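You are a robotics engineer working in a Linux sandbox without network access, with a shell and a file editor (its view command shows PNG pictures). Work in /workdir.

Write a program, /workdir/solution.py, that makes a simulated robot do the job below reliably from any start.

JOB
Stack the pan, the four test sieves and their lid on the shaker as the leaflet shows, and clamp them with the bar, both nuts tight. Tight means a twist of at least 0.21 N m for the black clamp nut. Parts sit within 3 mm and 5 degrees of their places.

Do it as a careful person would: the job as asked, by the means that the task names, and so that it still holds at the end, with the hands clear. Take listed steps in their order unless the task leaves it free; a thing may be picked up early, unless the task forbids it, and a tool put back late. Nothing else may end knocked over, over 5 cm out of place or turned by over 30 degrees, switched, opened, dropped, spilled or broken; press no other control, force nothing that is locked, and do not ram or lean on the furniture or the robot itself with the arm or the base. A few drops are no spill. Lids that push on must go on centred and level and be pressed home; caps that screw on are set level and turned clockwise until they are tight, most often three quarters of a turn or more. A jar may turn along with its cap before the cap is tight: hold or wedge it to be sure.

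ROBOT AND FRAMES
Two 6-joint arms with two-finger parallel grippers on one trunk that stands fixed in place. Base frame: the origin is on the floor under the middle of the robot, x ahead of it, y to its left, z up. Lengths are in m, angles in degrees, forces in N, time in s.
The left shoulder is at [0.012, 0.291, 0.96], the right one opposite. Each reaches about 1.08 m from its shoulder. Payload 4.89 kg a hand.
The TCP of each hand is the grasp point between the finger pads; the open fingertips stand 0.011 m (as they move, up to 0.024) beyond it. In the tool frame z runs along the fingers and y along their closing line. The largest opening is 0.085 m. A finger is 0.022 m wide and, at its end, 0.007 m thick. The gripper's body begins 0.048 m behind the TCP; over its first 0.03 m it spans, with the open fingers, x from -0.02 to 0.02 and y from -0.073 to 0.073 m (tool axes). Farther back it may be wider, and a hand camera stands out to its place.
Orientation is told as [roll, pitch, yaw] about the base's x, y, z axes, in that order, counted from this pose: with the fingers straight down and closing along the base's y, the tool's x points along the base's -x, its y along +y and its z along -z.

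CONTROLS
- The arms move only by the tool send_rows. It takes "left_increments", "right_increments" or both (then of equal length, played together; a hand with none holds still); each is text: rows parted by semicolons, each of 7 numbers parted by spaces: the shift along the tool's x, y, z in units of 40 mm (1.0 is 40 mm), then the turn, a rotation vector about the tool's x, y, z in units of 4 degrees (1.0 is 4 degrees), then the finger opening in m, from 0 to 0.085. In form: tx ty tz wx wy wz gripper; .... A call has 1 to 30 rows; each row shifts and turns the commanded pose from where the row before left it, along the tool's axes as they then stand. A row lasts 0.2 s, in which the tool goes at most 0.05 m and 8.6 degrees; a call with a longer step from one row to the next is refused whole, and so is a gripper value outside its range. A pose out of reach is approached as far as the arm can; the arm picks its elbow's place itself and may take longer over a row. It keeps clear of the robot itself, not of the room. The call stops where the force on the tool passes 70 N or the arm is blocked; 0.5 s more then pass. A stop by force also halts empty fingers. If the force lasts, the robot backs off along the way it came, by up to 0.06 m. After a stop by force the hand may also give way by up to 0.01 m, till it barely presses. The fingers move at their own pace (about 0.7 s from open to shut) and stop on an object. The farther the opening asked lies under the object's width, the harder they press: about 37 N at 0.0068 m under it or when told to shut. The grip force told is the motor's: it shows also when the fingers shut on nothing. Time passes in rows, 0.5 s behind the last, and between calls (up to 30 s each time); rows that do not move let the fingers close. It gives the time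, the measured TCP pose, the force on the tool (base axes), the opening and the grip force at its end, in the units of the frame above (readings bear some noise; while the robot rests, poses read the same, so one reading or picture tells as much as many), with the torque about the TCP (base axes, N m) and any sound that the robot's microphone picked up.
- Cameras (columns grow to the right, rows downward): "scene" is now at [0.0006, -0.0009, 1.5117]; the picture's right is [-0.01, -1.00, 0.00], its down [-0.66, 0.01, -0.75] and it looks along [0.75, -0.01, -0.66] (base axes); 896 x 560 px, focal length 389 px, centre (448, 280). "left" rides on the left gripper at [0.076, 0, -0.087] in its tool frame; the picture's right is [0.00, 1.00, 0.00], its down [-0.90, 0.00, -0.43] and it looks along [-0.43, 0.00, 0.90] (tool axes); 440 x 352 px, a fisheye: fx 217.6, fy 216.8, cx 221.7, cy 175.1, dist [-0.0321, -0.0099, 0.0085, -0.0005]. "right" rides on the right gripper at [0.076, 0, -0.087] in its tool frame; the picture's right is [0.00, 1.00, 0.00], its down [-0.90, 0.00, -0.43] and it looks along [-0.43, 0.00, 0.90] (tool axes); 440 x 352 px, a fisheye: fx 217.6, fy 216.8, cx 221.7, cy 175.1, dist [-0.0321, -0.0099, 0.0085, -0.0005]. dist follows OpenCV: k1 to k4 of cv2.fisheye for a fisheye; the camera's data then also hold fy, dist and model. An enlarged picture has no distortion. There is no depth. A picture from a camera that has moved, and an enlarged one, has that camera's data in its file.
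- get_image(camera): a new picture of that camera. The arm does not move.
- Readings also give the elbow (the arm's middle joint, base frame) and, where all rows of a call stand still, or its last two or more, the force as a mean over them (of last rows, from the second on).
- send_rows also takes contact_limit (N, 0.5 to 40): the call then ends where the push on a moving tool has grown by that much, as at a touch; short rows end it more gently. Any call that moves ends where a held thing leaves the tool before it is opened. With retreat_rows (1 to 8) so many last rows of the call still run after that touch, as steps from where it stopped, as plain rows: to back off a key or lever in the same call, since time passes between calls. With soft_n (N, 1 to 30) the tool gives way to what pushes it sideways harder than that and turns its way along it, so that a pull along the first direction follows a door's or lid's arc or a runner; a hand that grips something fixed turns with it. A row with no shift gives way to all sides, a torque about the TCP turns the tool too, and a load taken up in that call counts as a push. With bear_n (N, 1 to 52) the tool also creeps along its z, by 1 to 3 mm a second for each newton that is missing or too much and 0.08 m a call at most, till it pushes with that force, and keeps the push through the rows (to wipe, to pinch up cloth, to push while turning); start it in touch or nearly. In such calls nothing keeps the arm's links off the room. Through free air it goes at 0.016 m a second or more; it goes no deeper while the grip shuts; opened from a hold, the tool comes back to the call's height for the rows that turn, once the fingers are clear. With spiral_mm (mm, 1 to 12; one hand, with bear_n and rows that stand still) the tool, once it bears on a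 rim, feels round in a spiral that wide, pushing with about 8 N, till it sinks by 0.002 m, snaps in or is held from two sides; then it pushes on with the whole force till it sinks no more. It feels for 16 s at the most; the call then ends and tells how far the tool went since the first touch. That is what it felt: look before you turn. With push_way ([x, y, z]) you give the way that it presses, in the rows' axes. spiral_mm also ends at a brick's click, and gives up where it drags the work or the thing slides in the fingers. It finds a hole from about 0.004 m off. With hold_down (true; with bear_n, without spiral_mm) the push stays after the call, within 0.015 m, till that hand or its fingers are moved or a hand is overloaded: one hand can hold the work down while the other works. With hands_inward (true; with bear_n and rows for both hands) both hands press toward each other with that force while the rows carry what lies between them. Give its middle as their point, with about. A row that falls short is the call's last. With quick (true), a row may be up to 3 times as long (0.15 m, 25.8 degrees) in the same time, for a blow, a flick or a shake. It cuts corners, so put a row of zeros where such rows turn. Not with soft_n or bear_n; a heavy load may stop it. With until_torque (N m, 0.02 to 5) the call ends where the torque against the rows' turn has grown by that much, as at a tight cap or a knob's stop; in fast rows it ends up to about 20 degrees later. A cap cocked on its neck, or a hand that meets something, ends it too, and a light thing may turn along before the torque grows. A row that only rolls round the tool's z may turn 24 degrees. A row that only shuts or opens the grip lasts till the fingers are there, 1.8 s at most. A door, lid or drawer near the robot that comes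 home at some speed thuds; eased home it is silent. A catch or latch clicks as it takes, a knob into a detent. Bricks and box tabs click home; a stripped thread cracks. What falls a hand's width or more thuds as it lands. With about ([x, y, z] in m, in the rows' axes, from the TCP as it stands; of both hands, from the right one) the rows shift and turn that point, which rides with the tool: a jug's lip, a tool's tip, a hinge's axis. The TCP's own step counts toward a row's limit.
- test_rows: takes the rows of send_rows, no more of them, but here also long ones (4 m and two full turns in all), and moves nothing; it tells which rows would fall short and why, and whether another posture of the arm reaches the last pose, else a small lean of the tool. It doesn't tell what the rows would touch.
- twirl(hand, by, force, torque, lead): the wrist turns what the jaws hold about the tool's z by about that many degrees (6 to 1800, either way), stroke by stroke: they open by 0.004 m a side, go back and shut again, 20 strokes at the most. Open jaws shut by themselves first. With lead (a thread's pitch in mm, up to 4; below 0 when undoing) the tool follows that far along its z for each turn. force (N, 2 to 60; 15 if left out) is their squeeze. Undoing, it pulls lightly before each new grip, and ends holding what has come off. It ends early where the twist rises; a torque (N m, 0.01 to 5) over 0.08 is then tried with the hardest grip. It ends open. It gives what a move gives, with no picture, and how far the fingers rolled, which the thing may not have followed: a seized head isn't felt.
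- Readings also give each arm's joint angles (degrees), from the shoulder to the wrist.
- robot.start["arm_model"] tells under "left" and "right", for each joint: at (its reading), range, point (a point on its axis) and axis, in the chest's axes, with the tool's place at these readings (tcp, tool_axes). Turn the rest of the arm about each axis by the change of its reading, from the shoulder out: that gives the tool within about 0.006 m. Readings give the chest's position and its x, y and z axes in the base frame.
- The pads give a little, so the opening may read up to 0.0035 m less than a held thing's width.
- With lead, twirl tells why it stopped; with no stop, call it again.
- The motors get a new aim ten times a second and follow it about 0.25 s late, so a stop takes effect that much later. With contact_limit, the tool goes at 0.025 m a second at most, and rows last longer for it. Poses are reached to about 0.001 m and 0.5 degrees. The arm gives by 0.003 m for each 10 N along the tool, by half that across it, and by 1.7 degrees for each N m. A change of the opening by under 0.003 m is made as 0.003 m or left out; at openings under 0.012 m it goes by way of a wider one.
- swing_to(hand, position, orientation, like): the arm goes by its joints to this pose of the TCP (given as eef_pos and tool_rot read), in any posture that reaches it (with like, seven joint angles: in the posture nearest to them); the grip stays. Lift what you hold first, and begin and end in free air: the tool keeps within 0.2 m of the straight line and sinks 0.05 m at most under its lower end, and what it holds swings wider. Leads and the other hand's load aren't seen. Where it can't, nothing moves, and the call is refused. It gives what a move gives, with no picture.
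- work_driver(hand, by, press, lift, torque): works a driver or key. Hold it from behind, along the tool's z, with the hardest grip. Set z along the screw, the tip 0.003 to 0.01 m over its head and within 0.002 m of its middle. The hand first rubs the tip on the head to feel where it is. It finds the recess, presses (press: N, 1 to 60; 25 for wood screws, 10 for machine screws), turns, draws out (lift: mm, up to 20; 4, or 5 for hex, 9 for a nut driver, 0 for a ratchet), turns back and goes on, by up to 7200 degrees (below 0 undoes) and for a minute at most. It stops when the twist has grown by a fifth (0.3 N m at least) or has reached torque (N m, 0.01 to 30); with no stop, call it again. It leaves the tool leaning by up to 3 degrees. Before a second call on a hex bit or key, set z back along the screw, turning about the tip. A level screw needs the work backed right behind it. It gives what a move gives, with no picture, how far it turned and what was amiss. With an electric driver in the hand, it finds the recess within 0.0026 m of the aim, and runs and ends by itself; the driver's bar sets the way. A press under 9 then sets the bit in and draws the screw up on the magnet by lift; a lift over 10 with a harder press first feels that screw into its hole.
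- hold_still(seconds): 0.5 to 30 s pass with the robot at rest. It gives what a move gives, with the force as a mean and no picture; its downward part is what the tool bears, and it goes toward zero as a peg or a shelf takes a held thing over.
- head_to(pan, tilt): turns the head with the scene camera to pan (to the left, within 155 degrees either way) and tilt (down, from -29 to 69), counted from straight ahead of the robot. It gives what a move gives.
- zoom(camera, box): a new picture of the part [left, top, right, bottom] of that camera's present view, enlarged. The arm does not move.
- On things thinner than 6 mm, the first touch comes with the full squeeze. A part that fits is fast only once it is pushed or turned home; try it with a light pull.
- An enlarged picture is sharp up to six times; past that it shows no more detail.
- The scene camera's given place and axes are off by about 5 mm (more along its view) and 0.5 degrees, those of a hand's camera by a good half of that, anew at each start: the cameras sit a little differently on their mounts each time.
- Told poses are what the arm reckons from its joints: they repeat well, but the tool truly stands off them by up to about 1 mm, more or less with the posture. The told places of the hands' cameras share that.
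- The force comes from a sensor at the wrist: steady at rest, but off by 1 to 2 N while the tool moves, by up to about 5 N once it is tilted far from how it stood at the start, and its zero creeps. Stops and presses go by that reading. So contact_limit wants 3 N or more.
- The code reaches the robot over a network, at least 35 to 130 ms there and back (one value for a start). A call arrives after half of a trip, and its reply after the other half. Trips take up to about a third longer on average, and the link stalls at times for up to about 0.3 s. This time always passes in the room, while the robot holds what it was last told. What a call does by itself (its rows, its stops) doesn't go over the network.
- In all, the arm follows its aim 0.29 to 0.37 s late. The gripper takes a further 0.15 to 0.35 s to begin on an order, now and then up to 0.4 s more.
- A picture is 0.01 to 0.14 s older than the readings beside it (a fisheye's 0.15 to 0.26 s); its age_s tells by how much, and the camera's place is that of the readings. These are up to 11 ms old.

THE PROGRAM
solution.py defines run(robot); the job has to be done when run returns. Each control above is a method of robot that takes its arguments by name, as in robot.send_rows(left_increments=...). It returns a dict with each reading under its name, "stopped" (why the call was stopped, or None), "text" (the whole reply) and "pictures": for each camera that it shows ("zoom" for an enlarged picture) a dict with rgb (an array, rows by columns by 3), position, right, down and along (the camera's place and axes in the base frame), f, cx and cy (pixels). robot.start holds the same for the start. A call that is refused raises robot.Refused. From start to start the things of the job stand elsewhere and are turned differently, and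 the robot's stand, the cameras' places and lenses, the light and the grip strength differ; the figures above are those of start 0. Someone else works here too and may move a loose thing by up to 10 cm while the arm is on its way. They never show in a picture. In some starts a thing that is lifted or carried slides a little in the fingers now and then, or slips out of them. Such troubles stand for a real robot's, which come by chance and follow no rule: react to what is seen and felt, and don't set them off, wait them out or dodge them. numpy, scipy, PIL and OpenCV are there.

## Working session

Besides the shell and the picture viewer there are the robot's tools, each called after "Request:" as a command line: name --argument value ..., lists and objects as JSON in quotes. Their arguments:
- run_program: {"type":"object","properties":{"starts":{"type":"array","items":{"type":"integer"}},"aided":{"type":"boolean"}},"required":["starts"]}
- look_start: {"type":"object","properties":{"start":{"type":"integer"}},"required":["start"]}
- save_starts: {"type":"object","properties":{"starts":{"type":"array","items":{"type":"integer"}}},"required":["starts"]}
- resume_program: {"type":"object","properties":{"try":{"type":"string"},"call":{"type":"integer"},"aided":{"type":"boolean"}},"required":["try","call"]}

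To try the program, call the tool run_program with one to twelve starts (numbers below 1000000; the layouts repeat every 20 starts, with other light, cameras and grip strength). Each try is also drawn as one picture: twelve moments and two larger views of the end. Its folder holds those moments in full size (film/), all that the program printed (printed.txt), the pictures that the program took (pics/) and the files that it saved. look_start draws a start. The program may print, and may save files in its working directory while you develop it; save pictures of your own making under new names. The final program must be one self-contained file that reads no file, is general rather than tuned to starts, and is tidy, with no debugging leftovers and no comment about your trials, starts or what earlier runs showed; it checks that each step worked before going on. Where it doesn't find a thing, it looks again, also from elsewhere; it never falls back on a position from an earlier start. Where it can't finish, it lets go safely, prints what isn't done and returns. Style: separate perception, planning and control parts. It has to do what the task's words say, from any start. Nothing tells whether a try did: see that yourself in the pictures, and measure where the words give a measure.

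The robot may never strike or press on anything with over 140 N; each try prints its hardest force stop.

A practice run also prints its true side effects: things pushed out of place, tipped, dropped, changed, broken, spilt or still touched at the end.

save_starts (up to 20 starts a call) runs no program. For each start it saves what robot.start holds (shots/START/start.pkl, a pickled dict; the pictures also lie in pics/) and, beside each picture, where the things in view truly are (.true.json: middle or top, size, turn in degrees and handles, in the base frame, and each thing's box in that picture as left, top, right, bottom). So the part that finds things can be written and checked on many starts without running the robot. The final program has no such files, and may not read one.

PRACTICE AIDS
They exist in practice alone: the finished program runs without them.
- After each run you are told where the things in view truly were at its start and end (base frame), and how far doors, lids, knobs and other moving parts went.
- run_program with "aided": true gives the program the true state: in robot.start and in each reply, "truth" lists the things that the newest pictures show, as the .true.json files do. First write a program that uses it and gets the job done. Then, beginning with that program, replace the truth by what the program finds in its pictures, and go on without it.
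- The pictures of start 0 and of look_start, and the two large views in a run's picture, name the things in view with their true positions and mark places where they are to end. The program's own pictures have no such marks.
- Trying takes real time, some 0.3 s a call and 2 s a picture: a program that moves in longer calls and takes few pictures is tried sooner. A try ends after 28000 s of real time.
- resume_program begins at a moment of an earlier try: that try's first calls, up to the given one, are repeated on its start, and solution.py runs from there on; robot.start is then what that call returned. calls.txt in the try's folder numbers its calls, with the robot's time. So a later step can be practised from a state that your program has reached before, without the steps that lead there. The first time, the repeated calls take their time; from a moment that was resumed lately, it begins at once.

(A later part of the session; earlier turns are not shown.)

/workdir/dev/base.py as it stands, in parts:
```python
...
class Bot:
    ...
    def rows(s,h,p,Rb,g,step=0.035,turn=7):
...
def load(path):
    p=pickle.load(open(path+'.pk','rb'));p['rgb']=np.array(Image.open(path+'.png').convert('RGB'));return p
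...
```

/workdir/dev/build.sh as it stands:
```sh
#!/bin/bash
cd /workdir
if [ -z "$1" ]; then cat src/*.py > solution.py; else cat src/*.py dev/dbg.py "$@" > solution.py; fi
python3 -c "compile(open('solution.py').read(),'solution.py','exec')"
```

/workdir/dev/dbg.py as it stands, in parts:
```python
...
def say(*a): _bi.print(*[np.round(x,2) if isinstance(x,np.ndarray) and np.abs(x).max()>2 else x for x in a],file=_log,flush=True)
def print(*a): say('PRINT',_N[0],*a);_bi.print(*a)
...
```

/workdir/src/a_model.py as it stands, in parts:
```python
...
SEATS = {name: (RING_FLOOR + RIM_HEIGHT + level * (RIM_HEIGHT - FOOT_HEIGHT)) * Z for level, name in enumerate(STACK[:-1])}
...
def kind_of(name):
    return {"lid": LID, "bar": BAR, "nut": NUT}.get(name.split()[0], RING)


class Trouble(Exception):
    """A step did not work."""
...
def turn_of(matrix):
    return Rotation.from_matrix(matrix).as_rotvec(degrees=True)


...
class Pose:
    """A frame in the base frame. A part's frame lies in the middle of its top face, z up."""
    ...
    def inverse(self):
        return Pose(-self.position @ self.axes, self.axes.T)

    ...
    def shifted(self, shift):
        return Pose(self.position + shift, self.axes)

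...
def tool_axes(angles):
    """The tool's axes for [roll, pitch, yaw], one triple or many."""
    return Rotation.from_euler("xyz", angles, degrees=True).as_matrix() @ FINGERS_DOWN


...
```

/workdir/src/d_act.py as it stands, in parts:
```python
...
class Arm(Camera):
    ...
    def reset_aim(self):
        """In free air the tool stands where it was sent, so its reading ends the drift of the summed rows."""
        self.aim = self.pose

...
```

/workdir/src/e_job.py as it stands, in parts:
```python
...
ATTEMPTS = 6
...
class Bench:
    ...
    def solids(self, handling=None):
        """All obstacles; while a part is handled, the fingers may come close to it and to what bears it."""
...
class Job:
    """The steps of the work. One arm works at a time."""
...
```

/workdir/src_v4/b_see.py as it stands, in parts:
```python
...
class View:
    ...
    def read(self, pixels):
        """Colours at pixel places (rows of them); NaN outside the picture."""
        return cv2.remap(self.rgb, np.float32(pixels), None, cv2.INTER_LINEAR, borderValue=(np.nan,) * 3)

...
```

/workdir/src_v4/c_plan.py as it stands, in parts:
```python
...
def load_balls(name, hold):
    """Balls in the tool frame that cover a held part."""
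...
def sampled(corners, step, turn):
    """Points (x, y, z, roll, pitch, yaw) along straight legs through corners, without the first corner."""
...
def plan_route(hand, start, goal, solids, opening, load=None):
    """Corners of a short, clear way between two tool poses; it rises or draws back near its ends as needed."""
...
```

Request:
run_program --starts '[67,68,69,70,71,72,73,74]'

```text
start 67: the program ran to its end; ended at 965 s after 438 calls; force stops 0; side effects: none; picture: runs/035_start67/film.png
truly, at the start (base frame, m): steel catch pan middle [0.787, -0.142, 0.756], turned -87.0 degrees; blue test sieve middle [0.923, 0.432, 0.756], turned -78.0 degrees; green test sieve middle [0.789, -0.282, 0.756], turned -107.0 degrees; yellow test sieve middle [0.714, 0.341, 0.756], turned -69.0 degrees; red test sieve middle [0.858, 0.298, 0.756], turned -92.0 degrees; sieve lid middle [1.041, -0.165, 0.757], turned -84.0 degrees; clamp bar middle [0.728, 0.08, 0.758], turned -98.0 degrees; black clamp nut middle [0.746, 0.222, 0.748], turned -19.0 degrees; black clamp nut middle [0.659, -0.082, 0.748], turned 2.0 degrees
truly, at the end (base frame, m): steel catch pan middle [0.875, 0.05, 0.81], turned -86.0 degrees; blue test sieve middle [0.875, 0.051, 0.835], turned -77.0 degrees; green test sieve middle [0.875, 0.05, 0.86], turned -106.0 degrees; yellow test sieve middle [0.876, 0.05, 0.885], turned -69.0 degrees; red test sieve middle [0.876, 0.051, 0.91], turned -92.0 degrees; sieve lid middle [0.875, 0.051, 0.936], turned -85.0 degrees; clamp bar middle [0.875, 0.051, 0.934], turned -90.0 degrees; black clamp nut middle [0.875, 0.124, 0.947], turned -73.0 degrees; black clamp nut middle [0.875, -0.024, 0.947], turned -29.0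 degrees
the nut left stands a twist of 0.49 N m
the nut right stands a twist of 0.44 N m
the nut left stands a twist of 0.51 N m
The stack is clamped.

start 68: the program ran to its end; ended at 1059 s after 477 calls; force stops 0; side effects: none; picture: runs/035_start68/film.png
truly, at the start (base frame, m): steel catch pan middle [0.792, -0.153, 0.756], turned -93.0 degrees; blue test sieve middle [0.914, 0.399, 0.756], turned -98.0 degrees; green test sieve middle [0.812, -0.338, 0.756], turned -124.0 degrees; yellow test sieve middle [0.729, 0.413, 0.756], turned -83.0 degrees; red test sieve middle [0.862, 0.252, 0.756], turned -78.0 degrees; sieve lid middle [0.955, -0.145, 0.757], turned -107.0 degrees; clamp bar middle [0.688, 0.021, 0.758], turned -65.0 degrees; black clamp nut middle [0.754, 0.198, 0.748], turned 21.0 degrees; black clamp nut middle [0.651, -0.111, 0.748], turned -11.0 degrees; bar rest middle [0.688, 0.021, 0.746], turned -65.0 degrees
truly, at the end (base frame, m): steel catch pan middle [0.876, 0.051, 0.81], turned -93.0 degrees; blue test sieve middle [0.875, 0.051, 0.835], turned -98.0 degrees; green test sieve middle [0.875, 0.05, 0.86], turned -122.0 degrees; yellow test sieve middle [0.875, 0.05, 0.885], turned -83.0 degrees; red test sieve middle [0.875, 0.05, 0.91], turned -79.0 degrees; sieve lid middle [0.875, 0.051, 0.936], turned -104.0 degrees; clamp bar middle [0.876, 0.051, 0.934], turned -90.0 degrees; black clamp nut middle [0.875, 0.124, 0.947], turned -29.0 degrees; black clamp nut middle [0.875, -0.024, 0.947], turned -46.0 degrees
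the blue has slipped out of the fingers; trying again
the lid has slipped out of the fingers; trying again
the nut left stands a twist of 0.43 N m
the nut right stands a twist of 0.47 N m
the nut left stands a twist of 0.37 N m
The stack is clamped.

start 69: the program ran to its end; ended at 953 s after 438 calls; force stops 0; side effects: none; picture: runs/035_start69/film.png
truly, at the start (base frame, m): steel catch pan middle [0.794, -0.152, 0.756], turned -77.0 degrees; blue test sieve middle [0.919, 0.404, 0.756], turned -97.0 degrees; green test sieve middle [0.797, -0.32, 0.756], turned -114.0 degrees; yellow test sieve middle [0.696, 0.361, 0.756], turned -82.0 degrees; red test sieve middle [0.888, 0.266, 0.756], turned -87.0 degrees; sieve lid middle [1.052, -0.056, 0.757], turned -117.0 degrees; clamp bar middle [0.683, 0.056, 0.758], turned -96.0 degrees; black clamp nut middle [0.675, 0.188, 0.748], turned 12.0 degrees; black clamp nut middle [0.65, -0.106, 0.748], turned -16.0 degrees
truly, at the end (base frame, m): steel catch pan middle [0.875, 0.05, 0.81], turned -78.0 degrees; blue test sieve middle [0.877, 0.05, 0.835], turned -100.0 degrees; green test sieve middle [0.877, 0.05, 0.86], turned -113.0 degrees; yellow test sieve middle [0.876, 0.05, 0.885], turned -84.0 degrees; red test sieve middle [0.875, 0.05, 0.91], turned -89.0 degrees; sieve lid middle [0.876, 0.049, 0.936], turned -123.0 degrees; clamp bar middle [0.876, 0.051, 0.934], turned -90.0 degrees; black clamp nut middle [0.875, 0.124, 0.947], turned -25.0 degrees; black clamp nut middle [0.875, -0.024, 0.947], turned -44.0 degrees
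the nut left stands a twist of 0.37 N m
the nut right stands a twist of 0.41 N m
the nut left stands a twist of 0.37 N m
The stack is clamped.

start 70: the program ran to its end; ended at 1024 s after 447 calls; force stops 0; side effects: none; picture: runs/035_start70/film.png
truly, at the start (base frame, m): steel catch pan middle [0.797, -0.156, 0.756], turned -95.0 degrees; blue test sieve middle [0.938, 0.452, 0.756], turned -111.0 degrees; green test sieve middle [0.905, -0.343, 0.756], turned -74.0 degrees; yellow test sieve middle [0.708, 0.312, 0.756], turned -109.0 degrees; red test sieve middle [0.906, 0.265, 0.756], turned -84.0 degrees; sieve lid middle [0.987, -0.134, 0.757], turned -67.0 degrees; clamp bar middle [0.748, 0.062, 0.758], turned -91.0 degrees; black clamp nut middle [0.646, 0.142, 0.748], turned 16.0 degrees; black clamp nut middle [0.658, -0.096, 0.748], turned 29.0 degrees; bar rest middle [0.748, 0.062, 0.746], turned -91.0 degrees
truly, at the end (base frame, m): steel catch pan middle [0.875, 0.05, 0.81], turned -95.0 degrees; blue test sieve middle [0.875, 0.05, 0.835], turned -110.0 degrees; green test sieve middle [0.874, 0.05, 0.86], turned -72.0 degrees; yellow test sieve middle [0.875, 0.05, 0.885], turned -108.0 degrees; red test sieve middle [0.875, 0.05, 0.91], turned -85.0 degrees; sieve lid middle [0.875, 0.05, 0.936], turned -67.0 degrees; clamp bar middle [0.876, 0.05, 0.934], turned -90.0 degrees; black clamp nut middle [0.875, 0.124, 0.947], turned -14.0 degrees; black clamp nut middle [0.875, -0.024, 0.947], turned 18.0 degrees
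the nut left stands a twist of 0.34 N m
the nut right stands a twist of 0.29 N m
the nut left stands a twist of 0.31 N m
The stack is clamped.

start 71: the program ran to its end; ended at 1031 s after 466 calls; force stops 0; side effects: none; picture: runs/035_start71/film.png
truly, at the start (base frame, m): steel catch pan middle [0.802, -0.173, 0.756], turned -91.0 degrees; blue test sieve middle [0.934, 0.412, 0.756], turned -108.0 degrees; green test sieve middle [0.897, -0.322, 0.756], turned -102.0 degrees; yellow test sieve middle [0.775, 0.411, 0.756], turned -99.0 degrees; red test sieve middle [0.891, 0.266, 0.756], turned -81.0 degrees; sieve lid middle [0.997, -0.156, 0.757], turned -62.0 degrees; clamp bar middle [0.728, 0.037, 0.758], turned -91.0 degrees; black clamp nut middle [0.67, 0.144, 0.748], turned 3.0 degrees; black clamp nut middle [0.657, -0.049, 0.748], turned -20.0 degrees
truly, at the end (base frame, m): steel catch pan middle [0.875, 0.05, 0.81], turned -92.0 degrees; blue test sieve middle [0.875, 0.051, 0.835], turned -109.0 degrees; green test sieve middle [0.875, 0.05, 0.86], turned -101.0 degrees; yellow test sieve middle [0.875, 0.051, 0.885], turned -101.0 degrees; red test sieve middle [0.876, 0.05, 0.91], turned -83.0 degrees; sieve lid middle [0.876, 0.05, 0.936], turned -62.0 degrees; clamp bar middle [0.876, 0.051, 0.934], turned -90.0 degrees; black clamp nut middle [0.875, 0.124, 0.947], turned -41.0 degrees; black clamp nut middle [0.875, -0.024, 0.947], turned -42.0 degrees
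the left hand did not get there: stopped in row 4 (left hand): the held thing left the tool; the commanded pose is now the measured one; trying again
the nut left stands a twist of 0.40 N m
the nut right stands a twist of 0.48 N m
the nut left stands a twist of 0.44 N m
The stack is clamped.

start 72: the program ran to its end; ended at 950 s after 453 calls; force stops 0; side effects: none; picture: runs/035_start72/film.png
truly, at the start (base frame, m): steel catch pan middle [0.798, -0.161, 0.756], turned -82.0 degrees; blue test sieve middle [0.904, 0.426, 0.756], turned -93.0 degrees; green test sieve middle [0.788, -0.324, 0.756], turned -100.0 degrees; yellow test sieve middle [0.714, 0.375, 0.756], turned -103.0 degrees; red test sieve middle [0.873, 0.288, 0.756], turned -95.0 degrees; sieve lid middle [0.945, -0.193, 0.757], turned -121.0 degrees; clamp bar middle [0.696, 0.028, 0.758], turned -118.0 degrees; black clamp nut middle [0.756, 0.203, 0.748], turned 25.0 degrees; black clamp nut middle [0.671, -0.105, 0.748], turned -10.0 degrees
truly, at the end (base frame, m): steel catch pan middle [0.875, 0.05, 0.81], turned -83.0 degrees; blue test sieve middle [0.875, 0.05, 0.835], turned -95.0 degrees; green test sieve middle [0.874, 0.05, 0.86], turned -97.0 degrees; yellow test sieve middle [0.874, 0.05, 0.885], turned -105.0 degrees; red test sieve middle [0.875, 0.05, 0.91], turned -97.0 degrees; sieve lid middle [0.876, 0.05, 0.936], turned -123.0 degrees; clamp bar middle [0.874, 0.051, 0.934], turned -90.0 degrees; black clamp nut middle [0.875, 0.124, 0.947], turned -26.0 degrees; black clamp nut middle [0.875, -0.024, 0.947], turned -34.0 degrees
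the yellow has slipped out of the fingers; trying again
the nut left stands a twist of 0.39 N m
the nut right stands a twist of 0.42 N m
the nut left stands a twist of 0.38 N m
The stack is clamped.

start 73: the program ran to its end; ended at 1011 s after 465 calls; force stops 0; side effects: none; picture: runs/035_start73/film.png
truly, at the start (base frame, m): steel catch pan middle [0.794, -0.166, 0.756], turned -73.0 degrees; blue test sieve middle [0.904, 0.429, 0.756], turned -97.0 degrees; green test sieve middle [0.887, -0.323, 0.756], turned -69.0 degrees; yellow test sieve middle [0.727, 0.408, 0.756], turned -88.0 degrees; red test sieve middle [0.924, 0.247, 0.756], turned -76.0 degrees; sieve lid middle [0.987, -0.184, 0.757], turned -87.0 degrees; clamp bar middle [0.712, 0.031, 0.758], turned -119.0 degrees; black clamp nut middle [0.638, 0.154, 0.748], turned -1.0 degrees; black clamp nut middle [0.693, -0.117, 0.748], turned -4.0 degrees
truly, at the end (base frame, m): steel catch pan middle [0.875, 0.051, 0.81], turned -72.0 degrees; blue test sieve middle [0.875, 0.051, 0.835], turned -98.0 degrees; green test sieve middle [0.876, 0.051, 0.86], turned -70.0 degrees; yellow test sieve middle [0.876, 0.05, 0.885], turned -89.0 degrees; red test sieve middle [0.876, 0.05, 0.91], turned -76.0 degrees; sieve lid middle [0.875, 0.05, 0.936], turned -87.0 degrees; clamp bar middle [0.876, 0.05, 0.934], turned -90.0 degrees; black clamp nut middle [0.875, 0.124, 0.947], turned -54.0 degrees; black clamp nut middle [0.875, -0.024, 0.947], turned -37.0 degrees
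the yellow has slipped out of the fingers; trying again
the red has slipped out of the fingers; trying again
the nut left stands a twist of 0.59 N m
the nut right stands a twist of 0.59 N m
the nut left stands a twist of 0.47 N m
The stack is clamped.

start 74: the program ran to its end; ended at 497 s after 205 calls; force stops 0; side effects: none; picture: runs/035_start74/film.png
truly, at the start (base frame, m): steel catch pan middle [0.809, -0.163, 0.756], turned -90.0 degrees; blue test sieve middle [0.913, 0.43, 0.756], turned -104.0 degrees; green test sieve middle [0.908, -0.329, 0.756], turned -88.0 degrees; yellow test sieve middle [0.737, 0.42, 0.756], turned -62.0 degrees; red test sieve middle [0.895, 0.268, 0.756], turned -82.0 degrees; sieve lid middle [1.026, -0.102, 0.757], turned -103.0 degrees; clamp bar middle [0.708, 0.017, 0.758], turned -92.0 degrees; black clamp nut middle [0.642, 0.182, 0.748], turned -9.0 degrees; black clamp nut middle [0.704, -0.142, 0.748], turned -18.0 degrees; bar rest middle [0.708, 0.017, 0.746], turned -92.0 degrees
truly, at the end (base frame, m): steel catch pan middle [0.74, -0.16, 0.765], turned -98.0 degrees; blue test sieve middle [0.913, 0.43, 0.756], turned -104.0 degrees; green test sieve middle [0.908, -0.329, 0.756], turned -88.0 degrees; yellow test sieve middle [0.737, 0.42, 0.756], turned -62.0 degrees; red test sieve middle [0.895, 0.268, 0.756], turned -82.0 degrees; sieve lid middle [1.026, -0.102, 0.757], turned -103.0 degrees; clamp bar middle [0.708, 0.017, 0.758], turned -92.0 degrees; black clamp nut middle [0.642, 0.182, 0.748], turned -9.0 degrees; black clamp nut middle [0.71, -0.129, 0.748], turned -22.0 degrees
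the right hand did not get there: stopped in row 5 (right hand): the held thing left the tool; the commanded pose is now the measured one; trying again
the pan is nowhere to be seen; trying again
the pan is nowhere to be seen; trying again
the pan is nowhere to be seen; trying again
the pan is nowhere to be seen; trying again
the pan is nowhere to be seen; trying again
Giving up: 6 attempts have failed
the pan is not in place; the blue is not in place; the green is not in place; the yellow is not in place; the red is not in place; the lid is not in place; the bar is not in place; the nut left is not in place; the nut right is not in place; the nut left is not tight; the nut right is not tight
```

```bash
cd /workdir; sed -n 20,75p runs/035_start74/calls.txt | tr '\n' ';'; ls runs/035_start74/pics | tr '\n' ' '; cat dev/mont.py; cat dev/lib.py
```

```text
20 44.8 s zoom;21 48.2 s send_rows;22 48.4 s zoom;23 51.8 s send_rows;24 51.9 s zoom;25 57.8 s send_rows;26 57.9 s get_image;27 58.0 s zoom;28 58.2 s zoom;29 72.8 s send_rows;30 72.9 s zoom;31 76.1 s send_rows;32 76.2 s get_image;33 76.6 s zoom;34 78.0 s send_rows;35 80.4 s send_rows;36 81.9 s send_rows;37 83.7 s send_rows;38 83.8 s zoom;39 85.8 s send_rows;40 86.9 s send_rows;41 88.5 s send_rows;42 90.5 s send_rows;43 95.9 s send_rows;44 96.0 s get_image;45 96.4 s zoom;46 101.1 s send_rows;47 101.2 s get_image;48 101.4 s zoom;49 101.5 s zoom;50 112.8 s send_rows;51 112.9 s get_image;52 113.2 s zoom;53 116.6 s send_rows;54 116.7 s get_image;55 120.5 s send_rows;56 120.6 s get_image;57 124.0 s send_rows;58 124.1 s get_image;59 128.5 s send_rows;60 132.3 s send_rows;61 132.4 s get_image;62 135.8 s send_rows;63 136.1 s get_image;64 139.8 s send_rows;65 140.0 s get_image;66 143.4 s send_rows;67 143.5 s get_image;68 144.7 s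 send_rows;69 146.2 s send_rows;70 150.4 s send_rows;71 150.6 s get_image;72 150.9 s zoom;73 156.1 s send_rows;74 156.2 s get_image;75 156.4 s zoom;000_left.json 000_left.png 000_right.json 000_right.png 000_scene.json 000_scene.png 005_scene.json 005_scene.png 006_zoom.json 006_zoom.png 007_zoom.json 007_zoom.png 010_left.json 010_left.png 011_zoom.json 011_zoom.png 014_zoom.json 014_zoom.png 016_zoom.json 016_zoom.png 019_zoom.json 019_zoom.png 024_zoom.json 024_zoom.png 026_zoom.json 026_zoom.png 029_zoom.json 029_zoom.png 031_zoom.json 031_zoom.png 034_scene.json 034_scene.png 035_zoom.json 035_zoom.png 036_zoom.json 036_zoom.png 039_zoom.json 039_zoom.png 041_right.json 041_right.png 042_zoom.json 042_zoom.png 049_zoom.json 049_zoom.png 057_right.json 057_right.png 058_zoom.json 058_zoom.png 061_scene.json 061_scene.png 062_zoom.json 062_zoom.png 063_zoom.json 063_zoom.png 066_right.json 066_right.png 067_zoom.json 067_zoom.png 069_right.json 069_right.png 072_right.json 072_right.png 074_right.json 074_right.png 078_left.json 078_left.png 081_left.json 081_left.png 083_left.json 083_left.png 086_left.json 086_left.png 090_left.json 090_left.png 091_zoom.json 091_zoom.png 094_scene.json 094_scene.png 095_zoom.json 095_zoom.png 096_zoom.json 096_zoom.png 099_left.json 099_left.png 103_right.json 103_right.png 106_left.json 106_left.png 110_right.json 110_right.png 111_zoom.json 111_zoom.png 115_left.json 115_left.png 118_right.json 118_right.png 122_left.json 122_left.png 125_right.json 125_right.png 131_left.json 131_left.png 132_zoom.json 132_zoom.png 135_scene.json 135_scene.png 136_zoom.json 136_zoom.png 137_zoom.json 137_zoom.png 140_left.json 140_left.png 143_right.json 143_right.png 147_left.json 147_left.png 150_right.json 150_right.png 151_zoom.json 151_zoom.png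 155_left.json 155_left.png 158_right.json 158_right.png 162_left.json 162_left.png 165_right.json 165_right.png 171_left.json 171_left.png 172_zoom.json 172_zoom.png 174_scene.json 174_scene.png 175_zoom.json 175_zoom.png 176_zoom.json 176_zoom.png 178_left.json 178_left.png 182_right.json 182_right.png 185_left.json 185_left.png 188_right.json 188_right.png 189_zoom.json 189_zoom.png 193_left.json 193_left.png 196_right.json 196_right.png 200_left.json 200_left.png 203_right.json 203_right.png 208_left.json 208_left.png 209_zoom.json 209_zoom.png 212_scene.json 212_scene.png 213_zoom.json 213_zoom.png 214_zoom.json 214_zoom.png 216_left.json 216_left.png 220_right.json 220_right.png 223_left.json 223_left.png 226_right.json 226_right.png 227_zoom.json 227_zoom.png 231_left.json 231_left.png 234_right.json 234_right.png 237_left.json 237_left.png 240_right.json 240_right.png import sys
from PIL import Image
cols=int(sys.argv[1]);w=int(sys.argv[2]);fs=sys.argv[3:]
ims=[Image.open(f).convert('RGB') for f in fs]
ims=[i.resize((w,int(i.height*w/i.width)),Image.LANCZOS) for i in ims]
rows=[ims[i:i+cols] for i in range(0,len(ims),cols)]
W=Image.new('RGB',(cols*w,sum(max(i.height for i in r) for r in rows)));y=0
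for r in rows:
    for k,i in enumerate(r): W.paste(i,(k*w,y))
    y+=max(i.height for i in r)
W.save('/workdir/tmp/a.png')
import glob,pickle,json,sys,os,time
from PIL import Image
exec(''.join(open(f).read() for f in sorted(glob.glob('/workdir/src/*.py'))))
np.set_printoptions(precision=4,suppress=True,linewidth=200)
def loadview(path):
    d=pickle.load(open(path+'.pk','rb'));p=dict(d['picture'],rgb=np.array(Image.open(path+'.png').convert('RGB')))
    v=View(p,Pose(np.zeros(3)),np.zeros(3),d['hand'] and Pose(*d['hand']),d['opening']);v.camera=v.told=Pose(*d['camera']);v.d=d;return v
```

```bash
cd /workdir; P=runs/035_start74/pics; python3 dev/mont.py 3 480 $P/049_zoom.png $P/057_right.png $P/058_zoom.png $P/063_zoom.png $P/066_right.png $P/067_zoom.png
```

```text
(no output)
```

View /workdir/tmp/a.png

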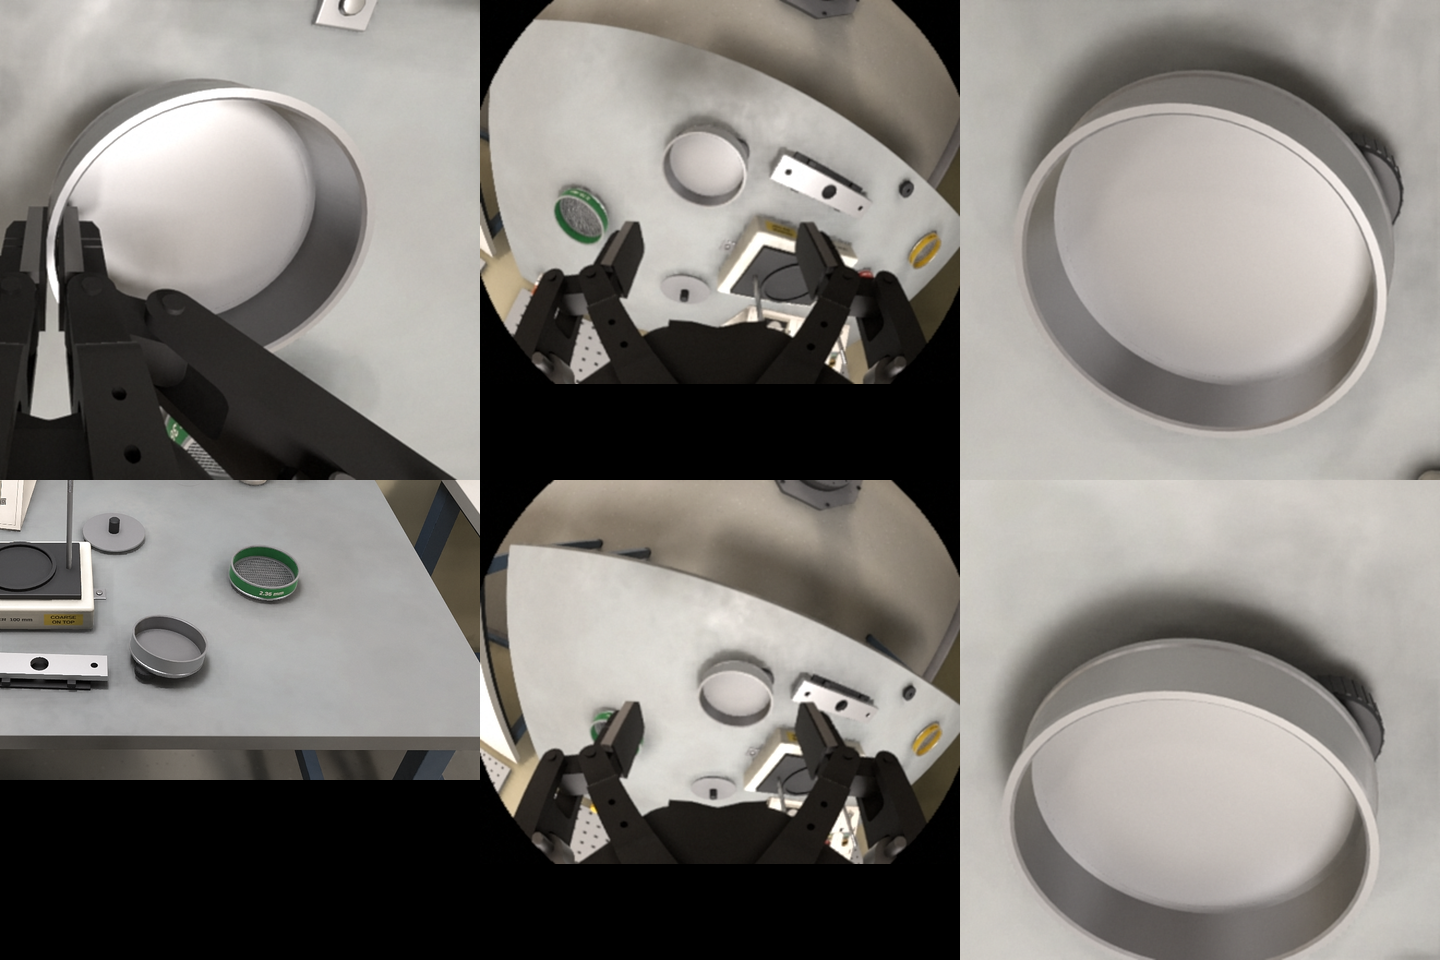

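```bash
cd /workdir; for f in runs/0{19,2[0-9],3[0-9]}_*/printed.txt; do grep -H "trying again" $f | grep -v nowhere | sed 's/runs\///; s/\/printed.txt//; s/; the commanded.*//; s/; trying again//'; done; ls -d runs/0{19,2[0-9],3[0-9]}_* | wc -l; cat runs/035_start74/pics/058_zoom.json | head -50; cat runs/035_start74/pics/057_right.json | tr -d '\n '
```

```text
019_start32:the left hand did not get there: stopped in row 5 (left hand): the held thing left the tool
023_start35:the blue has slipped out of the fingers
023_start38:the pan has slipped out of the fingers
023_start38:the blue is not where it was
023_start38:the green has slipped out of the fingers
023_start38:the right hand did not get there: stopped in row 8 (right hand): the held thing left the tool
023_start38:the left hand did not get there: stopped in row 7 (left hand): the held thing left the tool
023_start44:the fingers missed the nut left
024_start37:the bar did not stay in its seat
024_start37:the bar is not where it was
024_start37:the bar is not where it was
024_start37:the bar is not where it was
026_start33:the yellow has slipped out of the fingers
026_start33:the left hand did not get there: stopped in row 8 (left hand): the held thing left the tool
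026_start37:the left hand did not get there: stopped in row 7 (left hand): the held thing left the tool
026_start37:the nut right has slipped out of the fingers
028_start34:the green has slipped out of the fingers
028_start34:the right hand did not get there: stopped in row 9 (right hand): the held thing left the tool
028_start47:the pan is not where it was
029_start51:the left hand did not get there: stopped in row 8 (left hand): the held thing left the tool
029_start58:the lid has slipped out of the fingers
029_start58:the bar has slipped out of the fingers
029_start60:the yellow has slipped out of the fingers
029_start60:the right hand did not get there: stopped in row 8 (right hand): the held thing left the tool
035_start68:the blue has slipped out of the fingers
035_start68:the lid has slipped out of the fingers
035_start71:the left hand did not get there: stopped in row 4 (left hand): the held thing left the tool
035_start72:the yellow has slipped out of the fingers
035_start73:the yellow has slipped out of the fingers
035_start73:the red has slipped out of the fingers
035_start74:the right hand did not get there: stopped in row 5 (right hand): the held thing left the tool
60
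{"position": [0.6163, -0.1878, 1.0299], "right": [-0.3771, 0.9261, 0.0025], "down": [0.7974, 0.3233, 0.5096], "along": [0.4712, 0.1942, -0.8604], "f": 933.6, "cx": 294.3, "cy": 333.3, "age_s": 0.228}{"position":[0.6163,-0.1878,1.03],"right":[-0.3772,0.9261,0.0024],"down":[0.7973,0.3233,0.5096],"along":[0.4712,0.1942,-0.8604],"f":217.6,"cx":221.7,"cy":175.1,"fy":216.8,"dist":[-0.0321,-0.0099,0.0085,-0.0005],"model":"fisheye","age_s":0.229}
```

```bash
cd /workdir; python3 - <<'E'
import glob,re
for f in sorted(glob.glob('runs/0[12]*_*/log.txt')):
    L=open(f).read().split('\n')
    part=None
    for i,l in enumerate(L):
        if l.startswith('== install'): part=l.split('from')[0][11:]
        if l.startswith('PRINT') and ('slipped' in l or 'left the tool' in l):
            prev=[x for x in L[max(0,i-14):i] if x.startswith(' #')][-3:]
            nxt=[x for x in L[i:i+60] if x.startswith('  fit')][:1]
            P=[re.findall(r'\[[^\]]*\]',x)[0] for x in prev]
            print(f.split('/')[1],part,'row',re.findall(r'row (\d+)',l),*P,'->',nxt[0][10:48] if nxt else '')
E
```

```text
019_start32 bar  row ['5'] [0.6991, 0.0351, 0.778] [0.6995, 0.0353, 0.8234] [0.7194, 0.0393, 0.9119] -> bar at [0.695  0.029  0.7619] d [ 0.7 
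023_start35 blue  row [] [0.8788, 0.4408, 0.778] [0.8787, 0.4408, 0.7781] [0.8791, 0.4406, 0.8234] -> in at [0.9224 0.4412 0.7721] d [1.7 0.
023_start38 pan  row [] [0.7437, -0.1706, 0.7774] [0.7438, -0.1706, 0.7774] [0.7432, -0.1705, 0.8228] -> in at [ 0.7894 -0.1801  0.7728] d [2. 
023_start38 green  row [] [0.8527, -0.3258, 0.7808] [0.8527, -0.3259, 0.7807] [0.8526, -0.325, 0.8265] -> rin at [ 0.8892 -0.3284  0.7724] d [ 2
023_start38 green  row ['8'] [0.8392, -0.325, 0.7801] [0.8384, -0.3252, 0.8256] [0.7835, -0.1795, 0.8682] -> rin at [ 0.7753 -0.2234  0.7727] d [ 1
023_start38 yellow  row ['7'] [0.6995, 0.4483, 0.7785] [0.6993, 0.4485, 0.8232] [0.7237, 0.3295, 0.8664] -> rin at [0.7393 0.3739 0.7722] d [2.6 0
026_start33 yellow  row [] [0.6861, 0.4339, 0.7779] [0.6861, 0.4339, 0.7779] [0.6859, 0.4341, 0.823] -> rin at [0.7277 0.4093 0.7721] d [ 2.9 
026_start33 yellow  row ['8'] [0.6856, 0.436, 0.7782] [0.6857, 0.4359, 0.8236] [0.7193, 0.2951, 0.8754] -> rin at [0.7492 0.3324 0.7725] d [2.4 0
026_start37 nut left  row ['7'] [0.7314, 0.2557, 0.7682] [0.732, 0.2556, 0.8127] [0.7783, 0.1836, 0.9162] -> nut at [0.8551 0.2054 0.7568] d [ 0.9 
026_start37 nut right  row [] [0.6904, -0.1749, 0.769] [0.6905, -0.1749, 0.7691] [0.69, -0.1748, 0.8132] -> nut at [ 0.6941 -0.1689  0.7572] d [3.
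028_start34 green  row [] [0.8568, -0.3251, 0.7798] [0.8568, -0.3251, 0.7796] [0.8568, -0.3253, 0.8245] -> in at [ 0.9055 -0.3298  0.7728] d [2.1
028_start34 green  row ['9'] [0.8548, -0.3272, 0.7808] [0.8546, -0.3274, 0.8259] [0.7904, -0.172, 0.8705] -> rin at [ 0.7585 -0.2162  0.7727] d [2.
029_start51 red  row ['8'] [0.857, 0.3036, 0.779] [0.8565, 0.3038, 0.8237] [0.7315, 0.2816, 0.9029] -> rin at [0.7756 0.2827 0.772 ] d [1.5 0
029_start58 lid  row [] [0.9807, -0.1833, 0.7815] [0.9807, -0.1833, 0.7815] [0.9803, -0.1833, 0.8256] -> lid at [ 0.9866 -0.1783  0.7471] d [ 1
029_start58 bar  row [] [0.6821, 0.0628, 0.7803] [0.682, 0.0628, 0.7804] [0.6815, 0.0625, 0.8252] -> bar at [0.6828 0.0552 0.762 ] d [-0.  
029_start60 yellow  row [] [0.6519, 0.3345, 0.7785] [0.6517, 0.3345, 0.7785] [0.6514, 0.3349, 0.824] -> rin at [0.6791 0.3087 0.7725] d [2.3 0
029_start60 lid  row ['8'] [0.9885, -0.1688, 0.7796] [0.9887, -0.1688, 0.8244] [0.9463, -0.1696, 0.9783] -> lid at [ 0.9587 -0.1691  0.7469] d [ 1
```

```bash
cd /workdir; cat dev/short.py; python3 - <<'E'
import json
d=json.load(open('shots/0/pics/000_scene.true.json')) if __import__('os').path.exists('shots/0/pics/000_scene.true.json') else None
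print(json.dumps(d)[:1500])
E
ls shots | head -30 | tr '\n' ' '; nproc
```

```text
Job.run_down=Job.tighten=lambda s,n:None
{"time_s": 0.0, "things": [{"name": "steel catch pan", "centre": [0.812, -0.174, 0.756], "size": [0.105, 0.105, 0.032], "yaw": -88.0, "tilt": 0, "foot_top_z": [0.74, 0.772], "box": [485, 271, 523, 303]}, {"name": "blue test sieve", "centre": [0.943, 0.441, 0.756], "size": [0.105, 0.105, 0.032], "yaw": -90.0, "tilt": 0, "foot_top_z": [0.74, 0.772], "box": [281, 246, 318, 274]}, {"name": "green test sieve", "centre": [0.849, -0.339, 0.756], "size": [0.105, 0.105, 0.032], "yaw": -100.0, "tilt": 0, "foot_top_z": [0.74, 0.772], "box": [539, 263, 578, 294]}, {"name": "yellow test sieve", "centre": [0.695, 0.302, 0.756], "size": [0.105, 0.105, 0.032], "yaw": -99.0, "tilt": 0, "foot_top_z": [0.74, 0.772], "box": [305, 301, 348, 337]}, {"name": "red test sieve", "centre": [0.927, 0.305, 0.756], "size": [0.105, 0.105, 0.032], "yaw": -97.0, "tilt": 0, "foot_top_z": [0.74, 0.772], "box": [324, 248, 361, 277]}, {"name": "sieve lid", "centre": [0.994, -0.167, 0.757], "size": [0.105, 0.105, 0.034], "yaw": -74.0, "tilt": 0, "foot_top_z": [0.74, 0.774], "box": [478, 241, 511, 262]}, {"name": "clamp bar", "centre": [0.696, 0.059, 0.758], "size": [0.184, 0.038, 0.01], "yaw": -107.0, "tilt": 0, "foot_top_z": [0.753, 0.763], "box": [385, 304, 456, 332]}, {"name": "black clamp nut", "centre": [0.795, 0.263, 0.748], "size": [0.032, 0.032, 0.017], "yaw": 6.0, "tilt": 0, "foot_top_z": [0.74, 0.757], "box": [343, 289, 356, 299]}, {"name": "black clamp nut", "centre": [0.655, -0.09, 0.748], "size": [0.
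0 1 10 11 12 13 14 15 16 17 18 19 2 3 4 5 6 7 8 9 2
```

```bash
cd /workdir; cat > dev/drop.py <<'E'

# forced drops in mid-carry, to practise the recovery
Job.run_down=Job.tighten=lambda s,n:None
_carry=Job.carry;_dropped={};ATTEMPTS=5;ROWS=(2,8);TIMES=1;SEED=0
KEY=dict(pan='pan',lid='lid',bar='clamp bar',nut='nut')
def _dropcarry(s,place,height):
    n=s.load.name;a=s.arm
    if _dropped.get(n,0)>=TIMES: return _carry(s,place,height)
    _dropped[n]=_dropped.get(n,0)+1
    rng=np.random.default_rng(SEED+int(1e4*s.robot.start['left_eef_pos'][0])*100+list(SEATS).index(n)+10*_dropped[n])
    goal=(place@s.load.hold.inverse()).shifted(height*Z)
    pts=sampled(plan_route(a.name,a.aim,goal,s.bench.solids(),a.width,load_balls(n,s.load.hold)),.025,6)
    k=min(int(rng.integers(*ROWS)),len(pts)-1);rows=[]
    for i,p in enumerate(pts[:k+3]):
        pose=Pose(p[:3],tool_axes(p[3:]));step,a.aim=a.aim.inverse()@pose,pose
        rows.append(" ".join(f"{v:.5f}" for v in (*step.position/0.04,*turn_of(step.axes)/4,0 if i<k else kind_of(n).width+.008)))
    a.reply=a.robot.send_rows(**{f"{a.name}_increments":";".join(rows)});a.reset_aim();a.opening=1e-9
    say('DROP',_N[0],n,k,pts[k][:3]);_LAST[0]=n
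    raise Trouble('')
_LAST=[None]
Job.carry=_dropcarry
def print(*a):
    say('PRINT',_N[0],*a)
    if not str(a[0]).startswith(';'): _bi.print(str(a[0])[:60])
_sight=Job.sight
def _sight2(s,name,near):
    try: return _sight(s,name,near)
    finally:
        if _LAST[0]:
            T=[t for t in s.robot.truth if KEY.get(name.split()[0],name) in t['name']]
            if T:
                t=min(T,key=lambda t:np.linalg.norm(t['centre']-near.position));say('LANDED',_N[0],name,t['centre'],'tilt',t['tilt'],t['foot_top_z']);_LAST[0]=None
Job.sight=_sight2
E
dev/build.sh dev/drop.py
```

```text
(no output)
```

Request:
run_program --starts '[100,101,102,103,104,105]' --aided true

```text
start 100: the program ran to its end; ended at 462 s after 167 calls; force stops 0; side effects: none; picture: runs/036_start100/film.png
truly, at the start (base frame, m): steel catch pan middle [0.812, -0.174, 0.756], turned -88.0 degrees; blue test sieve middle [0.943, 0.441, 0.756], turned -90.0 degrees; green test sieve middle [0.849, -0.339, 0.756], turned -100.0 degrees; yellow test sieve middle [0.695, 0.302, 0.756], turned -99.0 degrees; red test sieve middle [0.927, 0.305, 0.756], turned -97.0 degrees; sieve lid middle [0.994, -0.167, 0.757], turned -74.0 degrees; clamp bar middle [0.696, 0.059, 0.758], turned -107.0 degrees; black clamp nut middle [0.795, 0.263, 0.748], turned 6.0 degrees; black clamp nut middle [0.655, -0.09, 0.748], turned 26.0 degrees; bar rest middle [0.696, 0.059, 0.746], turned -107.0 degrees
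truly, at the end (base frame, m): steel catch pan middle [0.776, -0.065, 0.781], turned -82.0 degrees; blue test sieve middle [0.943, 0.441, 0.756], turned -90.0 degrees; green test sieve middle [0.849, -0.339, 0.756], turned -100.0 degrees; yellow test sieve middle [0.695, 0.302, 0.756], turned -99.0 degrees; red test sieve middle [0.927, 0.305, 0.756], turned -97.0 degrees; sieve lid middle [0.994, -0.167, 0.757], turned -74.0 degrees; clamp bar middle [0.696, 0.059, 0.758], turned -107.0 degrees; black clamp nut middle [0.795, 0.263, 0.748], turned 6.0 degrees; black clamp nut middle [0.655, -0.09, 0.748], turned 26.0 degrees
the pan is nowhere to be seen; trying again
the pan is nowhere to be seen; trying again
the pan is nowhere to be seen; trying again
the pan is nowhere to be seen; trying again
Giving up: 5 attempts have failed
the pan is not in place; the blue is not in place; the green

start 101: the program ran to its end; ended at 408 s after 163 calls; force stops 0; side effects: none; picture: runs/036_start101/film.png
truly, at the start (base frame, m): steel catch pan middle [0.8, -0.167, 0.756], turned -79.0 degrees; blue test sieve middle [0.916, 0.447, 0.756], turned -108.0 degrees; green test sieve middle [0.883, -0.35, 0.756], turned -120.0 degrees; yellow test sieve middle [0.696, 0.401, 0.756], turned -71.0 degrees; red test sieve middle [0.929, 0.255, 0.756], turned -86.0 degrees; sieve lid middle [1.041, -0.139, 0.757], turned -92.0 degrees; clamp bar middle [0.721, 0.031, 0.758], turned -69.0 degrees; black clamp nut middle [0.72, 0.186, 0.748], turned 24.0 degrees; black clamp nut middle [0.702, -0.133, 0.748], turned -7.0 degrees; bar rest middle [0.721, 0.031, 0.746], turned -69.0 degrees
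truly, at the end (base frame, m): steel catch pan middle [0.729, -0.128, 0.763], turned -84.0 degrees; blue test sieve middle [0.916, 0.447, 0.756], turned -108.0 degrees; green test sieve middle [0.883, -0.35, 0.756], turned -120.0 degrees; yellow test sieve middle [0.696, 0.401, 0.756], turned -71.0 degrees; red test sieve middle [0.929, 0.255, 0.756], turned -86.0 degrees; sieve lid middle [1.041, -0.139, 0.757], turned -92.0 degrees; clamp bar middle [0.721, 0.031, 0.758], turned -69.0 degrees; black clamp nut middle [0.72, 0.186, 0.748], turned 24.0 degrees
the pan is not where it was; trying again
the pan is nowhere to be seen; trying again
the pan is nowhere to be seen; trying again
the pan is nowhere to be seen; trying again
Giving up: 5 attempts have failed
the pan is not in place; the blue is not in place; the green

start 102: the program ran to its end; ended at 440 s after 193 calls; force stops 0; side effects: sv nut1 on the floor; picture: runs/036_start102/film.png
truly, at the start (base frame, m): steel catch pan middle [0.802, -0.171, 0.756], turned -96.0 degrees; blue test sieve middle [0.898, 0.427, 0.756], turned -92.0 degrees; green test sieve middle [0.744, -0.313, 0.756], turned -109.0 degrees; yellow test sieve middle [0.702, 0.361, 0.756], turned -68.0 degrees; red test sieve middle [0.912, 0.271, 0.756], turned -73.0 degrees; sieve lid middle [0.977, -0.19, 0.757], turned -66.0 degrees; clamp bar middle [0.708, 0.029, 0.758], turned -87.0 degrees; black clamp nut middle [0.66, 0.159, 0.748], turned -29.0 degrees; black clamp nut middle [0.697, -0.12, 0.748], turned 6.0 degrees
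truly, at the end (base frame, m): steel catch pan middle [0.876, 0.05, 0.81], turned -115.0 degrees; blue test sieve middle [0.856, 0.343, 0.774], turned -93.0 degrees; green test sieve middle [0.744, -0.313, 0.756], turned -109.0 degrees; yellow test sieve middle [0.702, 0.361, 0.756], turned -68.0 degrees; red test sieve middle [0.837, 0.275, 0.756], turned -73.0 degrees; sieve lid middle [0.977, -0.19, 0.757], turned -66.0 degrees; clamp bar middle [0.708, 0.029, 0.758], turned -87.0 degrees; black clamp nut middle [0.66, 0.159, 0.748], turned -29.0 degrees; black clamp nut middle [0.8, 0.003, 0.008], turned 31.0 degrees
the blue has slipped out of the fingers; trying again
the blue is nowhere to be seen; trying again
the blue is nowhere to be seen; trying again
the blue is nowhere to be seen; trying again
Giving up: 5 attempts have failed
the blue is not in place; the green is not in place; the yel

start 103: the program ran to its end; ended at 515 s after 223 calls; force stops 0; side effects: none; picture: runs/036_start103/film.png
truly, at the start (base frame, m): steel catch pan middle [0.803, -0.167, 0.756], turned -88.0 degrees; blue test sieve middle [0.919, 0.414, 0.756], turned -96.0 degrees; green test sieve middle [0.859, -0.299, 0.756], turned -88.0 degrees; yellow test sieve middle [0.723, 0.318, 0.756], turned -94.0 degrees; red test sieve middle [0.89, 0.273, 0.756], turned -100.0 degrees; sieve lid middle [1.028, -0.076, 0.757], turned -112.0 degrees; clamp bar middle [0.682, 0.056, 0.758], turned -103.0 degrees; black clamp nut middle [0.76, 0.19, 0.748], turned -29.0 degrees; black clamp nut middle [0.662, -0.112, 0.748], turned -18.0 degrees; bar rest middle [0.682, 0.056, 0.746], turned -103.0 degrees
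truly, at the end (base frame, m): steel catch pan middle [0.875, 0.049, 0.81], turned -85.0 degrees; blue test sieve middle [0.864, 0.335, 0.775], turned -102.0 degrees; green test sieve middle [0.859, -0.299, 0.756], turned -88.0 degrees; yellow test sieve middle [0.723, 0.318, 0.756], turned -94.0 degrees; red test sieve middle [0.89, 0.273, 0.756], turned -100.0 degrees; sieve lid middle [1.028, -0.076, 0.757], turned -112.0 degrees; clamp bar middle [0.682, 0.056, 0.758], turned -103.0 degrees; black clamp nut middle [0.76, 0.19, 0.748], turned -29.0 degrees; black clamp nut middle [0.662, -0.112, 0.748], turned -18.0 degrees
the blue is nowhere to be seen; trying again
the blue is nowhere to be seen; trying again
the blue is nowhere to be seen; trying again
the blue is nowhere to be seen; trying again
Giving up: 5 attempts have failed
the blue is not in place; the green is not in place; the yel

start 104: the program ran to its end; ended at 494 s after 212 calls; force stops 0; side effects: none; picture: runs/036_start104/film.png
truly, at the start (base frame, m): steel catch pan middle [0.794, -0.172, 0.756], turned -99.0 degrees; blue test sieve middle [0.929, 0.448, 0.756], turned -89.0 degrees; green test sieve middle [0.927, -0.33, 0.756], turned -110.0 degrees; yellow test sieve middle [0.722, 0.31, 0.756], turned -97.0 degrees; red test sieve middle [0.879, 0.296, 0.756], turned -74.0 degrees; sieve lid middle [0.99, -0.155, 0.757], turned -115.0 degrees; clamp bar middle [0.702, 0.061, 0.758], turned -73.0 degrees; black clamp nut middle [0.658, 0.209, 0.748], turned -8.0 degrees; black clamp nut middle [0.674, -0.139, 0.748], turned -10.0 degrees; bar rest middle [0.702, 0.061, 0.746], turned -73.0 degrees
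truly, at the end (base frame, m): steel catch pan middle [0.875, 0.051, 0.81], turned -140.0 degrees; blue test sieve middle [0.864, 0.361, 0.775], turned -93.0 degrees; green test sieve middle [0.927, -0.33, 0.756], turned -110.0 degrees; yellow test sieve middle [0.722, 0.31, 0.756], turned -97.0 degrees; red test sieve middle [0.88, 0.295, 0.756], turned -73.0 degrees; sieve lid middle [0.99, -0.155, 0.757], turned -115.0 degrees; clamp bar middle [0.702, 0.063, 0.758], turned -72.0 degrees; black clamp nut middle [0.658, 0.209, 0.748], turned -8.0 degrees; black clamp nut middle [0.674, -0.139, 0.748], turned -10.0 degrees
the blue is nowhere to be seen; trying again
the blue is nowhere to be seen; trying again
the blue is nowhere to be seen; trying again
the blue is nowhere to be seen; trying again
Giving up: 5 attempts have failed
the blue is not in place; the green is not in place; the yel

start 105: the program ran to its end; ended at 489 s after 240 calls; force stops 0; side effects: none; picture: runs/036_start105/film.png
truly, at the start (base frame, m): steel catch pan middle [0.796, -0.14, 0.756], turned -107.0 degrees; blue test sieve middle [0.901, 0.448, 0.756], turned -86.0 degrees; green test sieve middle [0.908, -0.318, 0.756], turned -129.0 degrees; yellow test sieve middle [0.702, 0.379, 0.756], turned -71.0 degrees; red test sieve middle [0.901, 0.285, 0.756], turned -77.0 degrees; sieve lid middle [0.978, -0.16, 0.757], turned -101.0 degrees; clamp bar middle [0.71, 0.065, 0.758], turned -93.0 degrees; black clamp nut middle [0.723, 0.277, 0.748], turned -16.0 degrees; black clamp nut middle [0.663, -0.07, 0.748], turned 24.0 degrees
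truly, at the end (base frame, m): steel catch pan middle [0.876, 0.05, 0.81], turned -110.0 degrees; blue test sieve middle [0.876, 0.05, 0.835], turned -87.0 degrees; green test sieve middle [0.875, 0.049, 0.86], turned -131.0 degrees; yellow test sieve middle [0.755, 0.249, 0.763], turned -93.0 degrees; red test sieve middle [0.901, 0.285, 0.756], turned -77.0 degrees; sieve lid middle [0.978, -0.16, 0.757], turned -101.0 degrees; clamp bar middle [0.71, 0.065, 0.758], turned -93.0 degrees; black clamp nut middle [0.737, 0.276, 0.75], turned -55.0 degrees; black clamp nut middle [0.663, -0.07, 0.748], turned 24.0 degrees
the pan has slipped out of the fingers; trying again
the yellow is not where it was expected; trying again
the yellow is not where it was expected; trying again
the yellow is not where it was expected; trying again
the yellow is not where it was expected; trying again
Giving up: 5 attempts have failed
the yellow is not in place; the red is not in place; the lid
```

```bash
cd /workdir; grep -H LANDED runs/036_*/log.txt | sed 's/runs\///; s/\/log.txt:LANDED//' | grep -v "tilt 0 \[0.74,"; grep LANDED runs/036_*/log.txt | wc -l
```

```text
036_start100 46 pan [0.776, -0.065, 0.781] tilt 36 [0.728, 0.833]
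036_start101 58 pan [0.729, -0.128, 0.763] tilt 9 [0.738, 0.788]
036_start102 99 blue [0.856, 0.343, 0.774] tilt 25 [0.733, 0.815]
036_start103 87 blue [0.864, 0.335, 0.775] tilt 26 [0.729, 0.821]
036_start104 84 blue [0.864, 0.361, 0.775] tilt 25 [0.733, 0.817]
036_start105 181 yellow [0.755, 0.249, 0.763] tilt 8 [0.736, 0.789]
12
```

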